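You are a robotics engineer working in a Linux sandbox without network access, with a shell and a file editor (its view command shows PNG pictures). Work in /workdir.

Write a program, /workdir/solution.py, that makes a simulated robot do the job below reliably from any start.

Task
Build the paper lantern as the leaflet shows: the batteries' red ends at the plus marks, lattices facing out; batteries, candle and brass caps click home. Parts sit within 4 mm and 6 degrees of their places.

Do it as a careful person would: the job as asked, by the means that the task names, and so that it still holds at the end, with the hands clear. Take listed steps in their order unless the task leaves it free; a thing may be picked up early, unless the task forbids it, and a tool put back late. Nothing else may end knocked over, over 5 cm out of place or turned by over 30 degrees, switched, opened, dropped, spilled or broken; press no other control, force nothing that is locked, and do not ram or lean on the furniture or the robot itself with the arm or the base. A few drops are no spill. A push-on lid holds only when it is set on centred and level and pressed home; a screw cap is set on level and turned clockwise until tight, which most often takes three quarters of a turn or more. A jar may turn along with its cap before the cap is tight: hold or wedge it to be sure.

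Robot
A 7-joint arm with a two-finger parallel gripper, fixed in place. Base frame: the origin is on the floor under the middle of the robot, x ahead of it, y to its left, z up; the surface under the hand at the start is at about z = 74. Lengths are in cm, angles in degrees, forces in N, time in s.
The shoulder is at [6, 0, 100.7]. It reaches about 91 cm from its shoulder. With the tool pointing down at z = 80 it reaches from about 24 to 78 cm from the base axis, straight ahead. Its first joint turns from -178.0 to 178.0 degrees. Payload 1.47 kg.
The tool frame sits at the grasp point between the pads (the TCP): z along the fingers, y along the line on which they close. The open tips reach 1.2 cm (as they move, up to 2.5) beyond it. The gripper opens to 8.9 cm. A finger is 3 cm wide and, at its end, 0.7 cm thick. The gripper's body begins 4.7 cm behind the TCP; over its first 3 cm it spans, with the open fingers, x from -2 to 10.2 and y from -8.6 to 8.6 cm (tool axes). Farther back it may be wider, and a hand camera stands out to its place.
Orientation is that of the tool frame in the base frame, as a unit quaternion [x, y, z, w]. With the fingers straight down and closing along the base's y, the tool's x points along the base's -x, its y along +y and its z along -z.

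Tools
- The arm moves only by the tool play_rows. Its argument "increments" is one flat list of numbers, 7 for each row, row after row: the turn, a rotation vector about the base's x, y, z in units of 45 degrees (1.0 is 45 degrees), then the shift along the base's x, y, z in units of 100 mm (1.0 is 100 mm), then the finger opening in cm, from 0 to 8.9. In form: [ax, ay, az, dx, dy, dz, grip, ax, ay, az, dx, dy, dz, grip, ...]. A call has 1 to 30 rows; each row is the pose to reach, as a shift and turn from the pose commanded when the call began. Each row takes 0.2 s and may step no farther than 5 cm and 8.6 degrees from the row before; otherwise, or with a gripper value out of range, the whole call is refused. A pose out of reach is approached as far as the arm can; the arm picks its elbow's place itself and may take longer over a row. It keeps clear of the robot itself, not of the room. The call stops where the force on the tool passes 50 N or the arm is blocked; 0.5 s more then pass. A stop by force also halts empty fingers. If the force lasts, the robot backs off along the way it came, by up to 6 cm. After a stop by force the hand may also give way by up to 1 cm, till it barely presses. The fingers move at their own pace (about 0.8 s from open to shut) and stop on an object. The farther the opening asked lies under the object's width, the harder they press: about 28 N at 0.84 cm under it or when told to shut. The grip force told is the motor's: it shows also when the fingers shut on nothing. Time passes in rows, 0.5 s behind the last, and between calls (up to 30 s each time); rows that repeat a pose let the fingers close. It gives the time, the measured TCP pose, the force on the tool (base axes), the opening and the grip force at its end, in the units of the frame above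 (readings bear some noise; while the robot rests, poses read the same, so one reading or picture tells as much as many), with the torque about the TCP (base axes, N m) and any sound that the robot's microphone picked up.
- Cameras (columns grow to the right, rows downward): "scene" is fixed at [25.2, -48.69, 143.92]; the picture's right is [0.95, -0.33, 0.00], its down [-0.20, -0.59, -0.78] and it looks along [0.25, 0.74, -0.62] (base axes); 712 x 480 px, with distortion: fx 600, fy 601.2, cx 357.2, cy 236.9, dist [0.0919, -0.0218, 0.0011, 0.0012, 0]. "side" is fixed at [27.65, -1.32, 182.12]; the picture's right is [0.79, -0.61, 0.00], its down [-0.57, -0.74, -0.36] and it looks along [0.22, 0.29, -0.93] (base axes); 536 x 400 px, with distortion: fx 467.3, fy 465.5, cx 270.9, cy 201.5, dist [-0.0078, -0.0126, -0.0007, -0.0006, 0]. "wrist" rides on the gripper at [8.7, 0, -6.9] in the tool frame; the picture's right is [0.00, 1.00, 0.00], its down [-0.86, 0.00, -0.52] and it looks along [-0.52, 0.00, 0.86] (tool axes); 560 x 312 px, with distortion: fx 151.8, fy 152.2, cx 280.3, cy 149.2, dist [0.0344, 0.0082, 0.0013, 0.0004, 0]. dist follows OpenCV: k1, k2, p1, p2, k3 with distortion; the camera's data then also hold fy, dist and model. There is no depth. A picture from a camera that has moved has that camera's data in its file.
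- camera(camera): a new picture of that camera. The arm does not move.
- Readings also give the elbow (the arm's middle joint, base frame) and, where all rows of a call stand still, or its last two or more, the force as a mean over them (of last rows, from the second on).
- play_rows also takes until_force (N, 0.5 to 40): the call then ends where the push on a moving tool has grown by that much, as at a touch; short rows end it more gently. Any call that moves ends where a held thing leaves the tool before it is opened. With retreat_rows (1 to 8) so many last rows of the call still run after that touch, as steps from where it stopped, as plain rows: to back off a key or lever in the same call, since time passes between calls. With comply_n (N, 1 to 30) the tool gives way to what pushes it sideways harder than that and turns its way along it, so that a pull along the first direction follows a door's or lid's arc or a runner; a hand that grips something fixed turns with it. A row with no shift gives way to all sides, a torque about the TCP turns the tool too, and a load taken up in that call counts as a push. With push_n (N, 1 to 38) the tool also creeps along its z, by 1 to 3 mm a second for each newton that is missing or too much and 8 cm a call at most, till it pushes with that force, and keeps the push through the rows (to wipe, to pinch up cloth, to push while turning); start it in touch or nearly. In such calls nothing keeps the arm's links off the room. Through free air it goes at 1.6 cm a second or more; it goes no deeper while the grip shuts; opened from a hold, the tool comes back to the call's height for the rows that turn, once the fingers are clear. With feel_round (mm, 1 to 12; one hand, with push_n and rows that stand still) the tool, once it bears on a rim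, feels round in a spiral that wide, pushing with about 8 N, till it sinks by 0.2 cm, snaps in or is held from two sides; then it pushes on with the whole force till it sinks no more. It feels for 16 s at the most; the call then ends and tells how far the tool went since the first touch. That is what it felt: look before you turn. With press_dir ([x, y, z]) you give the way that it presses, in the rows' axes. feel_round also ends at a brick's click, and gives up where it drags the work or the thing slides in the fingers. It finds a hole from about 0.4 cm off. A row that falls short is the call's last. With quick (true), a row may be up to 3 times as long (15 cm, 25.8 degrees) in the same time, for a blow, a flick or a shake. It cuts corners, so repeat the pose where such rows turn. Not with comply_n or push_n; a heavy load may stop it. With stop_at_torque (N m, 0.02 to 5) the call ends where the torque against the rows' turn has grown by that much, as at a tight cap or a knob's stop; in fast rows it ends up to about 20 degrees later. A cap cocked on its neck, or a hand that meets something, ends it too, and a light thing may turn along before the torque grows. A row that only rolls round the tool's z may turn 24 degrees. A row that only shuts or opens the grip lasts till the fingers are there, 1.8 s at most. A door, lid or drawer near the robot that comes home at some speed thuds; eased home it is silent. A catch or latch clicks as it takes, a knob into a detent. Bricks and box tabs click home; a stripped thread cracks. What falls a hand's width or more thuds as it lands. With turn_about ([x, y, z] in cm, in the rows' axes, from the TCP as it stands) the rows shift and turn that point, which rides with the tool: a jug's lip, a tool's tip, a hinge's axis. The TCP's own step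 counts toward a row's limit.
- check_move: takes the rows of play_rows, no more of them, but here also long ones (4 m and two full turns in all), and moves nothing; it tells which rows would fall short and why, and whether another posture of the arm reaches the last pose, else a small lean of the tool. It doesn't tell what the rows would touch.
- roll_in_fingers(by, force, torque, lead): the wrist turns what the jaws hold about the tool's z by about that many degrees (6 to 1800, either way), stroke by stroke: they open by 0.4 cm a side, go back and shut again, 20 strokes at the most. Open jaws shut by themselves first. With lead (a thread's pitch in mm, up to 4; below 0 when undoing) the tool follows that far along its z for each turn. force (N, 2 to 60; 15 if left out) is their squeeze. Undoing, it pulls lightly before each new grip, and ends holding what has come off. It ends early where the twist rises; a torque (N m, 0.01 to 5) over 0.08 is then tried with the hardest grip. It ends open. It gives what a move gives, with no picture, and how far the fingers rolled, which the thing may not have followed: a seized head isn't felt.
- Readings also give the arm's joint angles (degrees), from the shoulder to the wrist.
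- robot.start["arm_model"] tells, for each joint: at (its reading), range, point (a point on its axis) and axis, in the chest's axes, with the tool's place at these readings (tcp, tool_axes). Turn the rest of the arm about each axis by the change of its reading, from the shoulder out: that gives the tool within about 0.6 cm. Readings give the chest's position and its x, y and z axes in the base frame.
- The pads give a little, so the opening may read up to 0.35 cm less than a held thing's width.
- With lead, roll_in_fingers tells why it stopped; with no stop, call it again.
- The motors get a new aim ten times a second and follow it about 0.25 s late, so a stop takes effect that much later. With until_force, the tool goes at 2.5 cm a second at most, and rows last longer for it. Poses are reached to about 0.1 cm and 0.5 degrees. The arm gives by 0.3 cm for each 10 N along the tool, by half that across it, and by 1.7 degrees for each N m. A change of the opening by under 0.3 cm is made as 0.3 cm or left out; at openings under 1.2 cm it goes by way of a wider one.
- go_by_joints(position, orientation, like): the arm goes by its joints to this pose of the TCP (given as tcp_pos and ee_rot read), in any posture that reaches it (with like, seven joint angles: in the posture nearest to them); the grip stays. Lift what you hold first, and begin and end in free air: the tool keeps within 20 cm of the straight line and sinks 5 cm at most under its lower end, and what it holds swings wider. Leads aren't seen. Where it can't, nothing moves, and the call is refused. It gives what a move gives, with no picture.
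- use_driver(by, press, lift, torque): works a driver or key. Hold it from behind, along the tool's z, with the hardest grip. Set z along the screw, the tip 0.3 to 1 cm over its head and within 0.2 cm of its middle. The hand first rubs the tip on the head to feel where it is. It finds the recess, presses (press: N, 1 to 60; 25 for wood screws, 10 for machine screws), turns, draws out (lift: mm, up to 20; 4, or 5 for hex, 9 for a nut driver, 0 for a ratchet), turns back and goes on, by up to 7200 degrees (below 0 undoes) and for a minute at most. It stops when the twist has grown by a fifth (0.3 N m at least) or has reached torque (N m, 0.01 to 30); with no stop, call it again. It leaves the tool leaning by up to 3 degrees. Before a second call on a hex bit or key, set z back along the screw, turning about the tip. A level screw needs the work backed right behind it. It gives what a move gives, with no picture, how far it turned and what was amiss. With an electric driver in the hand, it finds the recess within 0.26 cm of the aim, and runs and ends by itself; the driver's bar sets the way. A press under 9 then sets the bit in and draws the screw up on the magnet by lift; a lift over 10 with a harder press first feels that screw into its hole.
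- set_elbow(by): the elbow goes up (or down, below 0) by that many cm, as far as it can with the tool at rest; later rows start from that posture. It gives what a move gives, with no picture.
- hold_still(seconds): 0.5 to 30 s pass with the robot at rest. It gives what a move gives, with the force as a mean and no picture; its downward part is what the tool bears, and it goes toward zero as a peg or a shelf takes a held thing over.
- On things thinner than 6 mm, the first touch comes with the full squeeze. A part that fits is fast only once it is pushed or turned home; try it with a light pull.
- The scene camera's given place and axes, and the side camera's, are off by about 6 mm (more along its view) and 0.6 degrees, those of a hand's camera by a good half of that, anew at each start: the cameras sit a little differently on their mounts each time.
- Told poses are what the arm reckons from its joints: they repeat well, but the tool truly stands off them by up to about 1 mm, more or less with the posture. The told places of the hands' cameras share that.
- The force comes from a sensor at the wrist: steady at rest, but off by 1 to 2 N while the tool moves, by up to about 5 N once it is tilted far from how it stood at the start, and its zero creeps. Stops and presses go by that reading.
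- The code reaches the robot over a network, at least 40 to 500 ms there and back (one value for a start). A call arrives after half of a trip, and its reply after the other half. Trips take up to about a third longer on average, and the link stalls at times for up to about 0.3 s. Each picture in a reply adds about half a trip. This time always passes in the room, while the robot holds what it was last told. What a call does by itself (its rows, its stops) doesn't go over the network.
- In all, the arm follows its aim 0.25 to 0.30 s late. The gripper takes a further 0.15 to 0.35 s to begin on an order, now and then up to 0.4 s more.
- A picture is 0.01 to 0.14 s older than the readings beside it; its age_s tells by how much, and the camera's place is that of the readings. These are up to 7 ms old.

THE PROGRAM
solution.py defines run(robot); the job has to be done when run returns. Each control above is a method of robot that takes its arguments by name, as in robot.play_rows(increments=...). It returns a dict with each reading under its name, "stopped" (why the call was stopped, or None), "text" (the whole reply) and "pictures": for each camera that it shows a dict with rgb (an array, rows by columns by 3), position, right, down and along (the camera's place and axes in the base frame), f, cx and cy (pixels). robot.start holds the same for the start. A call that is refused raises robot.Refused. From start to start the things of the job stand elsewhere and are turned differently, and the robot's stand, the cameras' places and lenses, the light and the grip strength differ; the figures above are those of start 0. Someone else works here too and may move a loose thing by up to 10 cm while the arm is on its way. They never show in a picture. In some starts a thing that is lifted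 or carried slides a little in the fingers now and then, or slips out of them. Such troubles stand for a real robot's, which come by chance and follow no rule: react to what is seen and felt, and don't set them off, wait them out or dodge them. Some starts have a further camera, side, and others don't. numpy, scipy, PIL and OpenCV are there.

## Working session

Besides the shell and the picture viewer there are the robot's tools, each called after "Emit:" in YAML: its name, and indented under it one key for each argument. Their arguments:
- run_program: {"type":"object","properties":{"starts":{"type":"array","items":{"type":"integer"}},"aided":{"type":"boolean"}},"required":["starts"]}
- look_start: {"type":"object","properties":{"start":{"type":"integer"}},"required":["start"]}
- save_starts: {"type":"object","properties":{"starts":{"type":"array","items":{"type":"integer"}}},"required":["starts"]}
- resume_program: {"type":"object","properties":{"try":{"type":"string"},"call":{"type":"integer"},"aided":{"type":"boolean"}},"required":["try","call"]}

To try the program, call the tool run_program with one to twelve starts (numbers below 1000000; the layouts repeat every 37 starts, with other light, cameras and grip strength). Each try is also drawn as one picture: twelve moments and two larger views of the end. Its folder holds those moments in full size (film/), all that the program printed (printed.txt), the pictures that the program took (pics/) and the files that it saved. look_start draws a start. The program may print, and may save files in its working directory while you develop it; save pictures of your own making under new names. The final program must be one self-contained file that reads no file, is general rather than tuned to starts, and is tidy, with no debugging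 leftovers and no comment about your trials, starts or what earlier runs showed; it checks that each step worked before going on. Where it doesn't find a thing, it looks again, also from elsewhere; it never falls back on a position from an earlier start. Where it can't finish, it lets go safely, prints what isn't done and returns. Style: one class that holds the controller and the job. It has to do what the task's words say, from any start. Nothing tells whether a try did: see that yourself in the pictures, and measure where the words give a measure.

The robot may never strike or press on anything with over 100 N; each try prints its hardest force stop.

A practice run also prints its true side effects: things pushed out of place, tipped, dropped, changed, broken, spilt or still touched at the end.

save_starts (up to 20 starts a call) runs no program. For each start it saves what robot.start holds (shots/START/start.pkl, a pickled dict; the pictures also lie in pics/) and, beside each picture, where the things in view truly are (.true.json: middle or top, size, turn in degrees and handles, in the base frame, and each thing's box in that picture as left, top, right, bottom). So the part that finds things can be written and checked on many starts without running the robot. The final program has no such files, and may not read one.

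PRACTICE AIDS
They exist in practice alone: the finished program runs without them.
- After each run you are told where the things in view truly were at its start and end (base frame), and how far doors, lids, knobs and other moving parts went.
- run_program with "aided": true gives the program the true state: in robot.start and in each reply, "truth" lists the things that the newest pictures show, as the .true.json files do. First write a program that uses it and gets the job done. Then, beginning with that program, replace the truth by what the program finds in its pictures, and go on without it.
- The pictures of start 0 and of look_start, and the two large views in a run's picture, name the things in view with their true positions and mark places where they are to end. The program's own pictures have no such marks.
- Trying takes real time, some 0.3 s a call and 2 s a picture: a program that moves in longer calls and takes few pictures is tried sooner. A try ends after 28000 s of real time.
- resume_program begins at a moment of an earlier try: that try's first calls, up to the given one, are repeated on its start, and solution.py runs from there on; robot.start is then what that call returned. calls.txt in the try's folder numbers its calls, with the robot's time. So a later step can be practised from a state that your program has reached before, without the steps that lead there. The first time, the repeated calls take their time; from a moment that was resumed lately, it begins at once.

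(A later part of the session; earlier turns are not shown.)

Emit:
run_program:
  starts: [3,7,8,11,15,17,19,22,26,29,31,33]
  aided: true

```text
start 3: the program ran to its end; ended at 38 s after 25 calls; force stops 0; side effects: none; picture: runs/007_start3/film.png
truly, at the start (base frame, cm): lantern plinth middle [53.0, 27.7, 76.0], turned 44.0 degrees; grooved post middle [72.6, 16.9, 83.0], turned -51.0 degrees; grooved post middle [76.6, 11.9, 83.0], turned -51.0 degrees; grooved post middle [80.7, 6.8, 83.0], turned -51.0 degrees; grooved post middle [84.8, 1.7, 83.0], turned -51.0 degrees; cream lattice panel middle [22.6, 57.8, 80.7], turned -49.0 degrees; red lattice panel middle [32.0, 46.9, 80.7], turned -49.0 degrees; cream lattice panel middle [27.9, 62.4, 80.7], turned -49.0 degrees; red lattice panel middle [37.3, 51.4, 80.7], turned -49.0 degrees; top rail middle [60.0, -4.7, 75.1], turned 130.0 degrees; top rail middle [63.2, 4.0, 75.4], turned -51.0 degrees; top rail middle [67.2, 7.1, 75.4], turned -51.0 degrees; top rail middle [71.1, 10.2, 75.4], turned -51.0 degrees; lantern roof middle [27.7, 32.3, 77.0], turned -26.0 degrees; lantern battery middle [72.3, -6.2, 75.9], turned 123.0 degrees; lantern battery middle [54.6, 9.8, 75.3], turned -47.0 degrees
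truly, at the end (base frame, cm): lantern plinth middle [53.0, 27.7, 76.0], turned 44.0 degrees; grooved post middle [72.6, 16.9, 83.0], turned -51.0 degrees; grooved post middle [76.6, 11.9, 83.0], turned -51.0 degrees; grooved post middle [80.7, 6.8, 83.0], turned -51.0 degrees; grooved post middle [84.8, 1.7, 83.0], turned -51.0 degrees; cream lattice panel middle [22.6, 57.8, 80.7], turned -49.0 degrees; red lattice panel middle [32.0, 46.9, 80.7], turned -49.0 degrees; cream lattice panel middle [27.9, 62.4, 80.7], turned -49.0 degrees; red lattice panel middle [37.3, 51.4, 80.7], turned -49.0 degrees; top rail middle [60.0, -4.7, 75.1], turned 130.0 degrees; top rail middle [63.2, 4.0, 75.4], turned -51.0 degrees; top rail middle [67.2, 7.1, 75.4], turned -51.0 degrees; top rail middle [71.1, 10.2, 75.4], turned -51.0 degrees; lantern roof middle [27.7, 32.3, 77.0], turned -26.0 degrees; lantern battery middle [72.3, -6.2, 75.9], turned 123.0 degrees; lantern battery middle [54.6, 9.8, 75.3], turned -47.0 degrees

start 7: the program ran to its end; ended at 56 s after 37 calls; force stops 0; side effects: none; picture: runs/007_start7/film.png
truly, at the start (base frame, cm): lantern plinth middle [42.8, 41.5, 76.0], turned -43.0 degrees; grooved post middle [59.0, 29.9, 83.0], turned -53.0 degrees; grooved post middle [62.9, 24.7, 83.0], turned -53.0 degrees; grooved post middle [66.8, 19.5, 83.0], turned -53.0 degrees; grooved post middle [70.7, 14.3, 83.0], turned -53.0 degrees; cream lattice panel middle [9.4, 68.2, 80.7], turned -38.0 degrees; red lattice panel middle [20.8, 59.4, 80.7], turned -38.0 degrees; cream lattice panel middle [13.7, 73.8, 80.7], turned -38.0 degrees; red lattice panel middle [25.1, 64.9, 80.7], turned -38.0 degrees; top rail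 middle [40.1, 20.1, 75.4], turned -40.0 degrees; top rail middle [49.3, 17.2, 75.4], turned -53.0 degrees; top rail middle [53.3, 20.2, 75.4], turned -53.0 degrees; top rail middle [57.3, 23.2, 75.4], turned -53.0 degrees; lantern roof middle [20.1, 46.9, 77.1], turned 147.0 degrees; lantern battery middle [57.2, 3.7, 75.9], turned -140.0 degrees; lantern battery middle [68.4, 1.9, 74.7], turned -110.0 degrees
truly, at the end (base frame, cm): lantern plinth middle [42.8, 41.5, 76.0], turned -43.0 degrees; grooved post middle [59.0, 29.9, 83.0], turned -53.0 degrees; grooved post middle [62.9, 24.7, 83.0], turned -53.0 degrees; grooved post middle [66.8, 19.5, 83.0], turned -53.0 degrees; grooved post middle [70.7, 14.3, 83.0], turned -53.0 degrees; cream lattice panel middle [9.4, 68.2, 80.7], turned -38.0 degrees; red lattice panel middle [20.8, 59.4, 80.7], turned -38.0 degrees; cream lattice panel middle [13.7, 73.8, 80.7], turned -38.0 degrees; red lattice panel middle [25.1, 64.9, 80.7], turned -38.0 degrees; top rail middle [40.1, 20.1, 75.4], turned -40.0 degrees; top rail middle [49.3, 17.2, 75.4], turned -53.0 degrees; top rail middle [53.3, 20.2, 75.4], turned -53.0 degrees; top rail middle [57.3, 23.2, 75.4], turned -53.0 degrees; lantern roof middle [20.1, 46.9, 77.1], turned 147.0 degrees; lantern battery middle [57.2, 3.7, 75.9], turned -140.0 degrees; lantern battery middle [68.4, 1.9, 74.7], turned -110.0 degrees
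[0, 0, 0] [ 0.04 -0.03 -0.  ] [ 0.   -0.   -0.12] 31.8
[0.05, 0, 0] [-0.02 -0.03 -0.  ] [ 0.   -0.   -0.12] 33.0
[0.1, 0, 0] [-0.07 -0.03 -0.  ] [ 0.   -0.   -0.12] 34.3
[0.1, 0.05, 0] [ 0.05 -0.01 -0.02] [ 0.   -0.   -0.12] 35.5
[0.1, 0.1, 0] [ 0.04 -0.06 -0.02] [ 0.   -0.   -0.12] 36.7
[0, 0, 0] [ 0.03 -0.06 -0.01] [ 0.   -0.   -0.12] 37.9
[0, 0, -1] [-0.05  0.01 -0.04] [-0.11  0.04 -0.12] 39.1
[0, 0, -2] [0.01 0.06 0.02] [ 0.   -0.   -0.12] 40.3
[0, 0, 0] [ 0.   -0.05 -0.02] [ 0.   -0.   -0.12] 41.5
0.2 [ 0.01 -0.05 -0.03] [-0.25 -0.1  -0.12] 42.8
0.4 [ 0.01  0.08 -0.  ] [-0.28 -0.28 -0.12] 44.0
0 [ 0.02  0.07 -0.  ] [ 0.   -0.   -0.12] 45.3
SHORT 3.12 [12.52193548 70.26896885 96.        ] time: 55.9
tcp_pos: [10.15, 68.25, 95.9]
ee_rot: [0.984, -0.151, 0.094, 0.009]
ft_force: [-0.1, -0.4, -0.3]
ft_torque: [0.06, -0.03, 0.03]
grip_width: 8.87
finger_force: 0.0
joint angles: [91.4, 63.2, -5.2, 21.0, -6.0, 98.3, 105.7]
elbow: [5.79, 28.51, 109.32]
out of reach, approached as far as the arm can: row 10 (row 10: the arm is stretched; short by 0.9 cm and 6.0 degrees)
joints allow a turn about the tool's z of: [70.0, -280.0]
chest position: [-0.01, -0.01, 100.69]
chest axes: [[1.0, 0.0, 0.0], [0.0, 1.0, 0.0], [0.0, 0.0, 1.0]]
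off 3.116458428835771 20.630097549622917 time: 55.9
tcp_pos: [10.15, 68.25, 95.9]
ee_rot: [0.984, -0.151, 0.094, 0.009]
ft_force: [-0.1, -0.4, -0.3]
ft_torque: [0.06, -0.03, 0.03]
grip_width: 8.87
finger_force: 0.0
joint angles: [91.4, 63.2, -5.2, 21.0, -6.0, 98.3, 105.7]
elbow: [5.79, 28.51, 109.32]
out of reach, approached as far as the arm can: row 10 (row 10: the arm is stretched; short by 0.9 cm and 6.0 degrees)
joints allow a turn about the tool's z of: [70.0, -280.0]
chest position: [-0.01, -0.01, 100.69]
chest axes: [[1.0, 0.0, 0.0], [0.0, 1.0, 0.0], [0.0, 0.0, 1.0]]

start 8: the program ran to its end; ended at 56 s after 27 calls; force stops 0; side effects: none; picture: runs/007_start8/film.png
truly, at the start (base frame, cm): lantern plinth middle [40.7, -11.5, 76.0], turned 102.0 degrees; grooved post middle [47.9, -28.2, 83.0], turned -87.0 degrees; grooved post middle [48.3, -34.7, 83.0], turned -87.0 degrees; grooved post middle [48.6, -41.2, 83.0], turned -87.0 degrees; grooved post middle [48.9, -47.6, 83.0], turned -87.0 degrees; cream lattice panel middle [40.3, 29.4, 80.7], turned -87.0 degrees; red lattice panel middle [41.0, 15.1, 80.7], turned -87.0 degrees; cream lattice panel middle [47.3, 29.8, 80.7], turned -87.0 degrees; red lattice panel middle [48.0, 15.4, 80.7], turned -87.0 degrees; top rail middle [27.7, -26.1, 75.4], turned 96.0 degrees; top rail middle [32.8, -33.3, 75.4], turned -87.0 degrees; top rail middle [37.8, -33.0, 75.4], turned -87.0 degrees; top rail middle [42.7, -32.7, 75.4], turned -87.0 degrees; lantern roof middle [32.8, 7.0, 77.1], turned -170.0 degrees; lantern battery middle [41.4, -53.9, 75.2], turned 74.0 degrees; lantern battery middle [24.6, -39.8, 75.2], turned -159.0 degrees
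truly, at the end (base frame, cm): lantern plinth middle [40.7, -11.5, 76.0], turned 102.0 degrees; grooved post middle [47.9, -28.2, 83.0], turned -87.0 degrees; grooved post middle [48.3, -34.7, 83.0], turned -87.0 degrees; grooved post middle [48.6, -41.2, 83.0], turned -87.0 degrees; grooved post middle [48.9, -47.6, 83.0], turned -87.0 degrees; cream lattice panel middle [40.3, 29.4, 80.7], turned -87.0 degrees; red lattice panel middle [41.0, 15.1, 80.7], turned -87.0 degrees; cream lattice panel middle [47.3, 29.8, 80.7], turned -87.0 degrees; red lattice panel middle [48.0, 15.4, 80.7], turned -87.0 degrees; top rail middle [27.7, -26.1, 75.4], turned 96.0 degrees; top rail middle [32.8, -33.3, 75.4], turned -87.0 degrees; top rail middle [37.8, -33.0, 75.4], turned -87.0 degrees; top rail middle [42.7, -32.7, 75.4], turned -87.0 degrees; lantern roof middle [32.8, 7.0, 77.1], turned -170.0 degrees; lantern battery middle [41.4, -53.9, 75.2], turned 74.0 degrees; lantern battery middle [24.6, -39.8, 75.2], turned -159.0 degrees

start 11: the program ran to its end; ended at 47 s after 25 calls; force stops 0; side effects: none; picture: runs/007_start11/film.png
truly, at the start (base frame, cm): lantern plinth middle [50.1, 4.2, 76.0], turned 44.0 degrees; grooved post middle [52.0, -15.0, 83.0], turned -90.0 degrees; grooved post middle [52.0, -21.5, 83.0], turned -90.0 degrees; grooved post middle [52.0, -28.0, 83.0], turned -90.0 degrees; grooved post middle [52.0, -34.5, 83.0], turned -90.0 degrees; cream lattice panel middle [44.1, 44.2, 80.7], turned -89.0 degrees; red lattice panel middle [44.3, 29.8, 80.7], turned -89.0 degrees; cream lattice panel middle [51.1, 44.3, 80.7], turned -89.0 degrees; red lattice panel middle [51.3, 29.9, 80.7], turned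 -89.0 degrees; top rail middle [28.8, -22.2, 75.2], turned 87.0 degrees; top rail middle [36.6, -19.3, 75.4], turned -90.0 degrees; top rail middle [41.6, -19.3, 75.4], turned -90.0 degrees; top rail middle [46.6, -19.3, 75.4], turned -90.0 degrees; lantern roof middle [34.1, 23.0, 77.1], turned 92.0 degrees; lantern battery middle [31.0, -10.1, 75.5], turned -166.0 degrees; lantern battery middle [37.3, -40.2, 74.7], turned 176.0 degrees
truly, at the end (base frame, cm): lantern plinth middle [50.1, 4.2, 76.0], turned 44.0 degrees; grooved post middle [52.0, -15.0, 83.0], turned -90.0 degrees; grooved post middle [52.0, -21.5, 83.0], turned -90.0 degrees; grooved post middle [52.0, -28.0, 83.0], turned -90.0 degrees; grooved post middle [52.0, -34.5, 83.0], turned -90.0 degrees; cream lattice panel middle [44.1, 44.2, 80.7], turned -89.0 degrees; red lattice panel middle [44.3, 29.8, 80.7], turned -89.0 degrees; cream lattice panel middle [51.1, 44.3, 80.7], turned -89.0 degrees; red lattice panel middle [51.3, 29.9, 80.7], turned -89.0 degrees; top rail middle [28.8, -22.2, 75.2], turned 87.0 degrees; top rail middle [36.6, -19.3, 75.4], turned -90.0 degrees; top rail middle [41.6, -19.3, 75.4], turned -90.0 degrees; top rail middle [46.6, -19.3, 75.4], turned -90.0 degrees; lantern roof middle [34.1, 23.0, 77.1], turned 92.0 degrees; lantern battery middle [31.0, -10.1, 75.5], turned -166.0 degrees; lantern battery middle [37.3, -40.2, 74.7], turned 176.0 degrees

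start 15: the program ran to its end; ended at 48 s after 37 calls; force stops 0; side effects: none; picture: runs/007_start15/film.png
truly, at the start (base frame, cm): lantern plinth middle [38.8, 37.3, 76.0], turned -94.0 degrees; grooved post middle [56.8, 27.5, 83.0], turned -49.0 degrees; grooved post middle [61.1, 22.6, 83.0], turned -49.0 degrees; grooved post middle [65.4, 17.7, 83.0], turned -49.0 degrees; grooved post middle [69.7, 12.8, 83.0], turned -49.0 degrees; cream lattice panel middle [8.9, 64.9, 80.7], turned -40.0 degrees; red lattice panel middle [19.9, 55.6, 80.7], turned -40.0 degrees; cream lattice panel middle [13.4, 70.2, 80.7], turned -40.0 degrees; red lattice panel middle [24.4, 61.0, 80.7], turned -40.0 degrees; top rail middle [44.3, 10.7, 75.4], turned -49.0 degrees; top rail middle [48.1, 14.0, 75.4], turned -49.0 degrees; top rail middle [51.8, 17.4, 75.4], turned -49.0 degrees; top rail middle [55.6, 20.7, 75.4], turned -49.0 degrees; lantern roof middle [13.0, 47.7, 77.1], turned -40.0 degrees; lantern battery middle [53.1, -7.4, 74.7], turned -22.0 degrees; lantern battery middle [62.7, -0.7, 75.2], turned 133.0 degrees
truly, at the end (base frame, cm): lantern plinth middle [38.8, 37.3, 76.0], turned -94.0 degrees; grooved post middle [56.8, 27.5, 83.0], turned -49.0 degrees; grooved post middle [61.1, 22.6, 83.0], turned -49.0 degrees; grooved post middle [65.4, 17.7, 83.0], turned -49.0 degrees; grooved post middle [69.7, 12.8, 83.0], turned -49.0 degrees; cream lattice panel middle [8.9, 64.9, 80.7], turned -40.0 degrees; red lattice panel middle [19.9, 55.6, 80.7], turned -40.0 degrees; cream lattice panel middle [13.4, 70.2, 80.7], turned -40.0 degrees; red lattice panel middle [24.4, 61.0, 80.7], turned -40.0 degrees;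 top rail middle [44.3, 10.7, 75.4], turned -49.0 degrees; top rail middle [48.1, 14.0, 75.4], turned -49.0 degrees; top rail middle [51.8, 17.4, 75.4], turned -49.0 degrees; top rail middle [55.6, 20.7, 75.4], turned -49.0 degrees; lantern roof middle [13.0, 47.7, 77.1], turned -40.0 degrees; lantern battery middle [53.1, -7.4, 74.7], turned -22.0 degrees; lantern battery middle [62.7, -0.7, 75.2], turned 133.0 degrees
[0, 0, 0] [-0.01 -0.01  0.03] [-0.11  0.04  0.  ] 26.9
[0.05, 0, 0] [-0.06 -0.01  0.02] [-0.11  0.04  0.  ] 27.9
[0.1, 0, 0] [-0.01  0.04  0.03] [-0.11  0.04  0.  ] 28.9
[0.1, 0.05, 0] [-0.02 -0.02  0.04] [-0.11  0.04  0.  ] 29.9
[0.1, 0.1, 0] [-0.02 -0.07  0.03] [-0.11  0.04  0.  ] 31.0
[0, 0, 0] [-0.04 -0.01  0.03] [-0.11  0.04  0.  ] 32.2
[0, 0, -1] [-0.02 -0.01  0.03] [-0.11  0.04  0.  ] 33.4
[0, 0, -2] [-0.   -0.02 -0.02] [-0.11  0.04  0.  ] 34.4
[0, 0, 0] [-0.01 -0.02  0.08] [-0.11  0.04  0.  ] 35.4
0.2 [-0.04 -0.03  0.05] [-0.25 -0.1   0.  ] 36.4
0.4 [-0.04 -0.04  0.05] [-0.05 -0.    0.  ] 37.5
0 [-0.03 -0.03  0.05] [-0.11  0.04  0.  ] 38.6
off 0.4249821187527771 1.948351899763709 time: 48.0
tcp_pos: [11.81, 66.49, 95.81]
ee_rot: [0.942, -0.325, 0.084, 0.028]
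ft_force: [0.2, 0.2, -0.4]
ft_torque: [-0.02, 0.02, -0.01]
grip_width: 8.88
finger_force: 0.2
joint angles: [88.7, 64.3, -2.5, 18.2, -6.3, 103.3, 124.4]
elbow: [6.91, 28.71, 108.73]
out of reach, approached as far as the arm can: row 12 (row 12: the arm is stretched; short by 0.4 cm and 2.0 degrees)
joints allow a turn about the tool's z of: [50.0, -300.0]
chest position: [-0.01, 0.01, 100.71]
chest axes: [[1.0, 0.0, 0.0], [0.0, 1.0, 0.0], [0.0, 0.0, 1.0]]

start 17: the program ran to its end; ended at 53 s after 27 calls; force stops 0; side effects: none; picture: runs/007_start17/film.png
truly, at the start (base frame, cm): lantern plinth middle [46.7, -10.9, 76.0], turned -63.0 degrees; grooved post middle [52.0, -30.0, 83.0], turned -90.0 degrees; grooved post middle [52.0, -36.5, 83.0], turned -90.0 degrees; grooved post middle [52.0, -43.0, 83.0], turned -90.0 degrees; grooved post middle [52.0, -49.5, 83.0], turned -90.0 degrees; cream lattice panel middle [47.0, 29.6, 80.7], turned -95.0 degrees; red lattice panel middle [45.7, 15.2, 80.7], turned -95.0 degrees; cream lattice panel middle [54.0, 28.9, 80.7], turned -95.0 degrees; red lattice panel middle [52.6, 14.6, 80.7], turned -95.0 degrees; top rail middle [31.6, -34.3, 75.4], turned -90.0 degrees; top rail middle [42.5, -54.9, 75.1], turned -2.0 degrees; top rail middle [41.6, -34.3, 75.4], turned -90.0 degrees; top rail middle [46.6, -34.3, 75.4], turned -90.0 degrees; lantern roof middle [32.2, 9.9, 77.1], turned 171.0 degrees; lantern battery middle [38.5, -46.4, 75.5], turned 1.0 degrees; lantern battery middle [27.6, -53.9, 75.2], turned -2.0 degrees
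truly, at the end (base frame, cm): lantern plinth middle [46.7, -10.9, 76.0], turned -63.0 degrees; grooved post middle [52.0, -30.0, 83.0], turned -90.0 degrees; grooved post middle [52.0, -36.5, 83.0], turned -90.0 degrees; grooved post middle [52.0, -43.0, 83.0], turned -90.0 degrees; grooved post middle [52.0, -49.5, 83.0], turned -90.0 degrees; cream lattice panel middle [47.0, 29.6, 80.7], turned -95.0 degrees; red lattice panel middle [45.7, 15.2, 80.7], turned -95.0 degrees; cream lattice panel middle [54.0, 28.9, 80.7], turned -95.0 degrees; red lattice panel middle [52.6, 14.6, 80.7], turned -95.0 degrees; top rail middle [31.6, -34.3, 75.4], turned -90.0 degrees; top rail middle [42.5, -54.9, 75.1], turned -2.0 degrees; top rail middle [41.6, -34.3, 75.4], turned -90.0 degrees; top rail middle [46.6, -34.3, 75.4], turned -90.0 degrees; lantern roof middle [32.2, 9.9, 77.1], turned 171.0 degrees; lantern battery middle [38.5, -46.4, 75.5], turned 1.0 degrees; lantern battery middle [27.6, -53.9, 75.2], turned -2.0 degrees

start 19: the program ran to its end; ended at 39 s after 25 calls; force stops 0; side effects: none; picture: runs/007_start19/film.png
truly, at the start (base frame, cm): lantern plinth middle [36.9, 36.2, 76.0], turned -138.0 degrees; grooved post middle [58.6, 32.4, 83.0], turned -40.0 degrees; grooved post middle [63.6, 28.2, 83.0], turned -40.0 degrees; grooved post middle [68.6, 24.1, 83.0], turned -40.0 degrees; grooved post middle [73.6, 19.9, 83.0], turned -40.0 degrees; cream lattice panel middle [12.4, 67.2, 80.7], turned -45.0 degrees; red lattice panel middle [22.6, 57.0, 80.7], turned -45.0 degrees; cream lattice panel middle [17.4, 72.1, 80.7], turned -45.0 degrees; red lattice panel middle [27.6, 62.0, 80.7], turned -45.0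 degrees; top rail middle [43.7, 14.0, 75.1], turned 135.0 degrees; top rail middle [52.1, 17.8, 75.4], turned -40.0 degrees; top rail middle [55.3, 21.7, 75.4], turned -40.0 degrees; top rail middle [58.5, 25.5, 75.4], turned -40.0 degrees; lantern roof middle [15.4, 46.1, 77.1], turned -104.0 degrees; lantern battery middle [61.0, 1.5, 75.5], turned -78.0 degrees; lantern battery middle [64.2, 8.6, 75.9], turned -40.0 degrees
truly, at the end (base frame, cm): lantern plinth middle [36.9, 36.2, 76.0], turned -138.0 degrees; grooved post middle [58.6, 32.4, 83.0], turned -40.0 degrees; grooved post middle [63.6, 28.2, 83.0], turned -40.0 degrees; grooved post middle [68.6, 24.1, 83.0], turned -40.0 degrees; grooved post middle [73.6, 19.9, 83.0], turned -40.0 degrees; cream lattice panel middle [12.4, 67.2, 80.7], turned -45.0 degrees; red lattice panel middle [22.6, 57.0, 80.7], turned -45.0 degrees; cream lattice panel middle [17.4, 72.1, 80.7], turned -45.0 degrees; red lattice panel middle [27.6, 62.0, 80.7], turned -45.0 degrees; top rail middle [43.7, 14.0, 75.1], turned 135.0 degrees; top rail middle [52.1, 17.8, 75.4], turned -40.0 degrees; top rail middle [55.3, 21.7, 75.4], turned -40.0 degrees; top rail middle [58.5, 25.5, 75.4], turned -40.0 degrees; lantern roof middle [15.4, 46.1, 77.1], turned -104.0 degrees; lantern battery middle [61.0, 1.5, 75.5], turned -78.0 degrees; lantern battery middle [64.2, 8.6, 75.9], turned -40.0 degrees
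SHORT 2.71 [15.75735931 68.81764069 96.        ] time: 38.7
tcp_pos: [13.48, 67.35, 96.03]
ee_rot: [0.967, -0.235, 0.094, 0.017]
ft_force: [0.1, 0.0, -0.1]
ft_torque: [-0.01, 0.0, 0.0]
grip_width: 8.87
finger_force: 0.1
joint angles: [89.1, 62.8, -8.1, 21.3, -3.2, 99.6, 112.0]
elbow: [7.21, 28.41, 109.51]
out of reach, approached as far as the arm can: row 10 (row 10: the arm is stretched; short by 0.5 cm and 3.0 degrees)
joints allow a turn about the tool's z of: [60.0, -290.0]
chest position: [-0.0, 0.02, 100.69]
chest axes: [[1.0, 0.0, 0.0], [0.0, 1.0, 0.0], [0.0, 0.0, 1.0]]
off 2.7094712817176223 17.775098286893083 time: 38.7
tcp_pos: [13.48, 67.35, 96.03]
ee_rot: [0.967, -0.235, 0.094, 0.017]
ft_force: [0.1, 0.0, -0.1]
ft_torque: [-0.01, 0.0, 0.0]
grip_width: 8.87
finger_force: 0.1
joint angles: [89.1, 62.8, -8.1, 21.3, -3.2, 99.6, 112.0]
elbow: [7.21, 28.41, 109.51]
out of reach, approached as far as the arm can: row 10 (row 10: the arm is stretched; short by 0.5 cm and 3.0 degrees)
joints allow a turn about the tool's z of: [60.0, -290.0]
chest position: [-0.0, 0.02, 100.69]
chest axes: [[1.0, 0.0, 0.0], [0.0, 1.0, 0.0], [0.0, 0.0, 1.0]]

start 22: the program ran to its end; ended at 56 s after 39 calls; force stops 0; side effects: none; picture: runs/007_start22/film.png
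truly, at the start (base frame, cm): lantern plinth middle [55.2, 9.1, 76.0], turned 167.0 degrees; grooved post middle [65.4, -14.1, 83.0], turned -103.0 degrees; grooved post middle [64.0, -20.4, 83.0], turned -103.0 degrees; grooved post middle [62.6, -26.8, 83.0], turned -103.0 degrees; grooved post middle [61.2, -33.1, 83.0], turned -103.0 degrees; cream lattice panel middle [56.3, 43.7, 80.7], turned -90.0 degrees; red lattice panel middle [56.3, 29.3, 80.7], turned -90.0 degrees; cream lattice panel middle [63.3, 43.7, 80.7], turned -90.0 degrees; red lattice panel middle [63.3, 29.3, 80.7], turned -90.0 degrees; top rail middle [44.6, -13.8, 75.4], turned -103.0 degrees; top rail middle [49.4, -12.9, 75.4], turned -109.0 degrees; top rail middle [54.3, -16.0, 75.4], turned -103.0 degrees; top rail middle [59.2, -17.1, 75.4], turned -103.0 degrees; lantern roof middle [45.8, 29.5, 77.1], turned -90.0 degrees; lantern battery middle [38.3, -26.0, 75.2], turned 163.0 degrees; lantern battery middle [52.8, -42.4, 74.7], turned -145.0 degrees
truly, at the end (base frame, cm): lantern plinth middle [57.4, 3.2, 76.0], turned 163.0 degrees; grooved post middle [65.4, -14.1, 83.0], turned -103.0 degrees; grooved post middle [64.0, -20.4, 83.0], turned -103.0 degrees; grooved post middle [62.6, -26.8, 83.0], turned -103.0 degrees; grooved post middle [61.2, -33.1, 83.0], turned -103.0 degrees; cream lattice panel middle [56.3, 43.7, 80.7], turned -90.0 degrees; red lattice panel middle [56.3, 29.3, 80.7], turned -90.0 degrees; cream lattice panel middle [63.3, 43.7, 80.7], turned -90.0 degrees; red lattice panel middle [63.3, 29.3, 80.7], turned -90.0 degrees; top rail middle [44.6, -13.8, 75.4], turned -103.0 degrees; top rail middle [49.4, -12.9, 75.4], turned -109.0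 degrees; top rail middle [54.3, -16.0, 75.4], turned -103.0 degrees; top rail middle [59.2, -17.1, 75.4], turned -103.0 degrees; lantern roof middle [45.8, 29.5, 77.1], turned -90.0 degrees; lantern battery middle [38.3, -26.0, 75.2], turned 163.0 degrees; lantern battery middle [52.8, -42.4, 74.7], turned -145.0 degrees
[0, 0, 0] [-0.02 -0.04 -0.04] [ 0.25 -0.06 -0.02] 33.2
[0.05, 0, 0] [-0.07 -0.04 -0.04] [ 0.25 -0.06 -0.02] 34.3
[0.1, 0, 0] [-0.02 -0.01 -0.02] [ 0.25 -0.06 -0.02] 35.5
[0.1, 0.05, 0] [-0.03 -0.07 -0.02] [ 0.25 -0.06 -0.02] 36.6
[0.1, 0.1, 0] [-0.06  0.01 -0.01] [ 0.25 -0.06 -0.02] 37.8
[0, 0, 0] [-0.02 -0.04 -0.  ] [ 0.25 -0.06 -0.02] 38.9
[0, 0, -1] [-0.07 -0.07 -0.02] [ 0.25 -0.06 -0.02] 40.0
[0, 0, -2] [-0.04 -0.06 -0.  ] [ 0.25 -0.06 -0.02] 41.2
[0, 0, 0] [-0.05 -0.04  0.03] [ 0.25 -0.06 -0.02] 42.4
0.2 [-0.05 -0.04  0.01] [ 0.11 -0.2  -0.02] 43.5
0.4 [-0.05 -0.04  0.01] [-0.03 -0.34 -0.02] 44.6
0 [-0.05 -0.04  0.01] [ 0.25 -0.06 -0.02] 45.8
SHORT 1.96 [59.8 42.5 96. ] time: 55.3
tcp_pos: [57.87, 42.85, 95.94]
ee_rot: [0.776, -0.624, 0.075, 0.054]
ft_force: [0.1, -0.1, -0.3]
ft_torque: [0.03, 0.01, 0.0]
grip_width: 8.88
finger_force: 0.2
joint angles: [42.7, 64.0, 3.0, 18.8, -12.3, 102.0, 119.6]
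elbow: [26.8, 19.6, 108.8]
out of reach, approached as far as the arm can: row 11 (row 11: the arm is stretched; short by 0.9 cm and 5.0 degrees)
joints allow a turn about the tool's z of: [60.0, -300.0]
chest position: [-0.01, -0.03, 100.69]
chest axes: [[1.0, 0.0, 0.0], [0.0, 1.0, 0.0], [0.0, 0.0, 1.0]]
off 1.9623964940857392 12.468445366991874 time: 55.3
tcp_pos: [57.87, 42.85, 95.94]
ee_rot: [0.776, -0.624, 0.075, 0.054]
ft_force: [0.1, -0.1, -0.3]
ft_torque: [0.03, 0.01, 0.0]
grip_width: 8.88
finger_force: 0.2
joint angles: [42.7, 64.0, 3.0, 18.8, -12.3, 102.0, 119.6]
elbow: [26.8, 19.6, 108.8]
out of reach, approached as far as the arm can: row 11 (row 11: the arm is stretched; short by 0.9 cm and 5.0 degrees)
joints allow a turn about the tool's z of: [60.0, -300.0]
chest position: [-0.01, -0.03, 100.69]
chest axes: [[1.0, 0.0, 0.0], [0.0, 1.0, 0.0], [0.0, 0.0, 1.0]]

start 26: the program ran to its end; ended at 42 s after 27 calls; force stops 0; side effects: none; picture: runs/007_start26/film.png
truly, at the start (base frame, cm): lantern plinth middle [60.3, -9.0, 76.0], turned -13.0 degrees; grooved post middle [67.3, -28.3, 83.0], turned -93.0 degrees; grooved post middle [67.0, -34.8, 83.0], turned -93.0 degrees; grooved post middle [66.7, -41.3, 83.0], turned -93.0 degrees; grooved post middle [66.4, -47.7, 83.0], turned -93.0 degrees; cream lattice panel middle [61.5, 27.6, 80.7], turned -81.0 degrees; red lattice panel middle [63.8, 13.4, 80.7], turned -81.0 degrees; cream lattice panel middle [68.4, 28.7, 80.7], turned -81.0 degrees; red lattice panel middle [70.7, 14.5, 80.7], turned -81.0 degrees; top rail middle [46.7, -31.7, 75.4], turned -93.0 degrees; top rail middle [51.8, -29.3, 75.4], turned 99.0 degrees; top rail middle [56.7, -32.1, 75.4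], turned -93.0 degrees; top rail middle [61.7, -32.3, 75.4], turned -93.0 degrees; lantern roof middle [53.3, 10.1, 77.1], turned 147.0 degrees; lantern battery middle [58.6, -53.2, 74.7], turned -17.0 degrees; lantern battery middle [48.0, -51.0, 75.5], turned -107.0 degrees
truly, at the end (base frame, cm): lantern plinth middle [60.3, -9.0, 76.0], turned -13.0 degrees; grooved post middle [67.3, -28.3, 83.0], turned -93.0 degrees; grooved post middle [67.0, -34.8, 83.0], turned -93.0 degrees; grooved post middle [66.7, -41.3, 83.0], turned -93.0 degrees; grooved post middle [66.4, -47.7, 83.0], turned -93.0 degrees; cream lattice panel middle [61.5, 27.6, 80.7], turned -81.0 degrees; red lattice panel middle [63.8, 13.4, 80.7], turned -81.0 degrees; cream lattice panel middle [68.4, 28.7, 80.7], turned -81.0 degrees; red lattice panel middle [70.7, 14.5, 80.7], turned -81.0 degrees; top rail middle [46.7, -31.7, 75.4], turned -93.0 degrees; top rail middle [51.8, -29.3, 75.4], turned 99.0 degrees; top rail middle [56.7, -32.1, 75.4], turned -93.0 degrees; top rail middle [61.7, -32.3, 75.4], turned -93.0 degrees; lantern roof middle [53.3, 10.1, 77.1], turned 147.0 degrees; lantern battery middle [58.6, -53.2, 74.7], turned -17.0 degrees; lantern battery middle [48.0, -51.0, 75.5], turned -107.0 degrees

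start 29: the program ran to its end; ended at 45 s after 25 calls; force stops 0; side effects: none; picture: runs/007_start29/film.png
truly, at the start (base frame, cm): lantern plinth middle [49.3, 0.5, 76.0], turned -89.0 degrees; grooved post middle [51.9, -14.4, 83.0], turned -89.0 degrees; grooved post middle [52.0, -20.9, 83.0], turned -89.0 degrees; grooved post middle [52.0, -27.4, 83.0], turned -89.0 degrees; grooved post middle [52.1, -33.9, 83.0], turned -89.0 degrees; cream lattice panel middle [48.8, 39.5, 80.7], turned -99.0 degrees; red lattice panel middle [46.6, 25.2, 80.7], turned -99.0 degrees; cream lattice panel middle [55.8, 38.4, 80.7], turned -99.0 degrees; red lattice panel middle [53.6, 24.2, 80.7], turned -99.0 degrees; top rail middle [30.5, -19.4, 75.4], turned 82.0 degrees; top rail middle [36.8, -8.5, 75.3], turned 88.0 degrees; top rail middle [41.5, -18.8, 75.4], turned -89.0 degrees; top rail middle [46.5, -18.8, 75.4], turned -89.0 degrees; lantern roof middle [38.2, 23.2, 77.1], turned -93.0 degrees; lantern battery middle [42.2, -40.2, 75.1], turned 112.0 degrees; lantern battery middle [31.2, -38.4, 75.5], turned -56.0 degrees
truly, at the end (base frame, cm): lantern plinth middle [49.3, 0.5, 76.0], turned -89.0 degrees; grooved post middle [51.9, -14.4, 83.0], turned -89.0 degrees; grooved post middle [52.0, -20.9, 83.0], turned -89.0 degrees; grooved post middle [52.0, -27.4, 83.0], turned -89.0 degrees; grooved post middle [52.1, -33.9, 83.0], turned -89.0 degrees; cream lattice panel middle [48.8, 39.5, 80.7], turned -99.0 degrees; red lattice panel middle [46.6, 25.2, 80.7], turned -99.0 degrees; cream lattice panel middle [55.8, 38.4, 80.7], turned -99.0 degrees; red lattice panel middle [53.6, 24.2, 80.7], turned -99.0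 degrees; top rail middle [30.5, -19.4, 75.4], turned 82.0 degrees; top rail middle [36.8, -8.5, 75.3], turned 88.0 degrees; top rail middle [41.5, -18.8, 75.4], turned -89.0 degrees; top rail middle [46.5, -18.8, 75.4], turned -89.0 degrees; lantern roof middle [38.2, 23.2, 77.1], turned -93.0 degrees; lantern battery middle [42.2, -40.2, 75.1], turned 112.0 degrees; lantern battery middle [31.2, -38.4, 75.5], turned -56.0 degrees

start 31: the program ran to its end; ended at 42 s after 25 calls; force stops 0; side effects: none; picture: runs/007_start31/film.png
truly, at the start (base frame, cm): lantern plinth middle [35.9, -0.5, 76.0], turned 68.0 degrees; grooved post middle [48.3, -17.5, 83.0], turned -90.0 degrees; grooved post middle [48.3, -24.0, 83.0], turned -90.0 degrees; grooved post middle [48.2, -30.5, 83.0], turned -90.0 degrees; grooved post middle [48.2, -37.0, 83.0], turned -90.0 degrees; cream lattice panel middle [40.9, 37.4, 80.7], turned -91.0 degrees; red lattice panel middle [40.7, 23.0, 80.7], turned -91.0 degrees; cream lattice panel middle [47.9, 37.3, 80.7], turned -91.0 degrees; red lattice panel middle [47.7, 22.9, 80.7], turned -91.0 degrees; top rail middle [25.4, -22.5, 75.4], turned 78.0 degrees; top rail middle [32.9, -21.7, 75.4], turned -90.0 degrees; top rail middle [37.9, -21.8, 75.4], turned -90.0 degrees; top rail middle [42.9, -21.8, 75.4], turned -90.0 degrees; lantern roof middle [28.4, 21.5, 77.1], turned -54.0 degrees; lantern battery middle [24.2, -43.8, 74.7], turned 169.0 degrees; lantern battery middle [33.5, -36.9, 75.9], turned -90.0 degrees
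truly, at the end (base frame, cm): lantern plinth middle [35.9, -0.5, 76.0], turned 68.0 degrees; grooved post middle [48.3, -17.5, 83.0], turned -90.0 degrees; grooved post middle [48.3, -24.0, 83.0], turned -90.0 degrees; grooved post middle [48.2, -30.5, 83.0], turned -90.0 degrees; grooved post middle [48.2, -37.0, 83.0], turned -90.0 degrees; cream lattice panel middle [40.9, 37.4, 80.7], turned -91.0 degrees; red lattice panel middle [40.7, 23.0, 80.7], turned -91.0 degrees; cream lattice panel middle [47.9, 37.3, 80.7], turned -91.0 degrees; red lattice panel middle [47.7, 22.9, 80.7], turned -91.0 degrees; top rail middle [25.4, -22.5, 75.4], turned 78.0 degrees; top rail middle [32.9, -21.7, 75.4], turned -90.0 degrees; top rail middle [37.9, -21.8, 75.4], turned -90.0 degrees; top rail middle [42.9, -21.8, 75.4], turned -90.0 degrees; lantern roof middle [28.4, 21.5, 77.1], turned -54.0 degrees; lantern battery middle [24.2, -43.8, 74.7], turned 169.0 degrees; lantern battery middle [33.5, -36.9, 75.9], turned -90.0 degrees

start 33: the program ran to its end; ended at 35 s after 25 calls; force stops 0; side effects: none; picture: runs/007_start33/film.png
truly, at the start (base frame, cm): lantern plinth middle [39.5, 44.0, 76.0], turned -69.0 degrees; grooved post middle [61.1, 28.0, 83.0], turned -38.0 degrees; grooved post middle [66.2, 24.0, 83.0], turned -38.0 degrees; grooved post middle [71.4, 20.0, 83.0], turned -38.0 degrees; grooved post middle [76.5, 16.0, 83.0], turned -38.0 degrees; cream lattice panel middle [12.4, 67.2, 80.7], turned -45.0 degrees; red lattice panel middle [22.6, 57.0, 80.7], turned -45.0 degrees; cream lattice panel middle [17.4, 72.1, 80.7], turned -45.0 degrees; red lattice panel middle [27.6, 62.0, 80.7], turned -45.0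 degrees; top rail middle [52.0, 9.2, 75.4], turned -38.0 degrees; top rail middle [55.1, 13.1, 75.4], turned -38.0 degrees; top rail middle [58.1, 17.1, 75.4], turned -38.0 degrees; top rail middle [61.2, 21.1, 75.4], turned -38.0 degrees; lantern roof middle [18.6, 48.7, 77.1], turned -45.0 degrees; lantern battery middle [63.2, -0.8, 75.7], turned 55.0 degrees; lantern battery middle [85.1, 10.6, 74.7], turned -80.0 degrees
truly, at the end (base frame, cm): lantern plinth middle [39.5, 44.0, 76.0], turned -69.0 degrees; grooved post middle [61.1, 28.0, 83.0], turned -38.0 degrees; grooved post middle [66.2, 24.0, 83.0], turned -38.0 degrees; grooved post middle [71.4, 20.0, 83.0], turned -38.0 degrees; grooved post middle [76.5, 16.0, 83.0], turned -38.0 degrees; cream lattice panel middle [12.4, 67.2, 80.7], turned -45.0 degrees; red lattice panel middle [22.6, 57.0, 80.7], turned -45.0 degrees; cream lattice panel middle [17.4, 72.1, 80.7], turned -45.0 degrees; red lattice panel middle [27.6, 62.0, 80.7], turned -45.0 degrees; top rail middle [52.0, 9.2, 75.4], turned -38.0 degrees; top rail middle [55.1, 13.1, 75.4], turned -38.0 degrees; top rail middle [58.1, 17.1, 75.4], turned -38.0 degrees; top rail middle [61.2, 21.1, 75.4], turned -38.0 degrees; lantern roof middle [18.6, 48.7, 77.1], turned -45.0 degrees; lantern battery middle [63.2, -0.8, 75.7], turned 55.0 degrees; lantern battery middle [85.1, 10.6, 74.7], turned -80.0 degrees
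SHORT 2.68 [15.75735931 68.81764069 96.        ] time: 34.7
tcp_pos: [13.54, 67.31, 95.91]
ee_rot: [0.967, -0.235, 0.093, 0.016]
ft_force: [0.2, 0.1, 0.6]
ft_torque: [-0.02, 0.05, 0.0]
grip_width: 8.88
finger_force: 0.0
joint angles: [83.7, 60.8, 15.9, 25.6, -23.9, 98.8, 116.7]
elbow: [7.61, 28.01, 110.59]
out of reach, approached as far as the arm can: row 10 (row 10: the arm is stretched; short by 0.5 cm and 3.0 degrees)
joints allow a turn about the tool's z of: [60.0, -290.0]
chest position: [-0.0, -0.0, 100.7]
chest axes: [[1.0, 0.0, 0.0], [0.0, 1.0, 0.0], [0.0, 0.0, 1.0]]
off 2.6828646562725402 17.778925654514598 time: 34.7
tcp_pos: [13.54, 67.31, 95.91]
ee_rot: [0.967, -0.235, 0.093, 0.016]
ft_force: [0.2, 0.1, 0.6]
ft_torque: [-0.02, 0.05, 0.0]
grip_width: 8.88
finger_force: 0.0
joint angles: [83.7, 60.8, 15.9, 25.6, -23.9, 98.8, 116.7]
elbow: [7.61, 28.01, 110.59]
out of reach, approached as far as the arm can: row 10 (row 10: the arm is stretched; short by 0.5 cm and 3.0 degrees)
joints allow a turn about the tool's z of: [60.0, -290.0]
chest position: [-0.0, -0.0, 100.7]
chest axes: [[1.0, 0.0, 0.0], [0.0, 1.0, 0.0], [0.0, 0.0, 1.0]]
```

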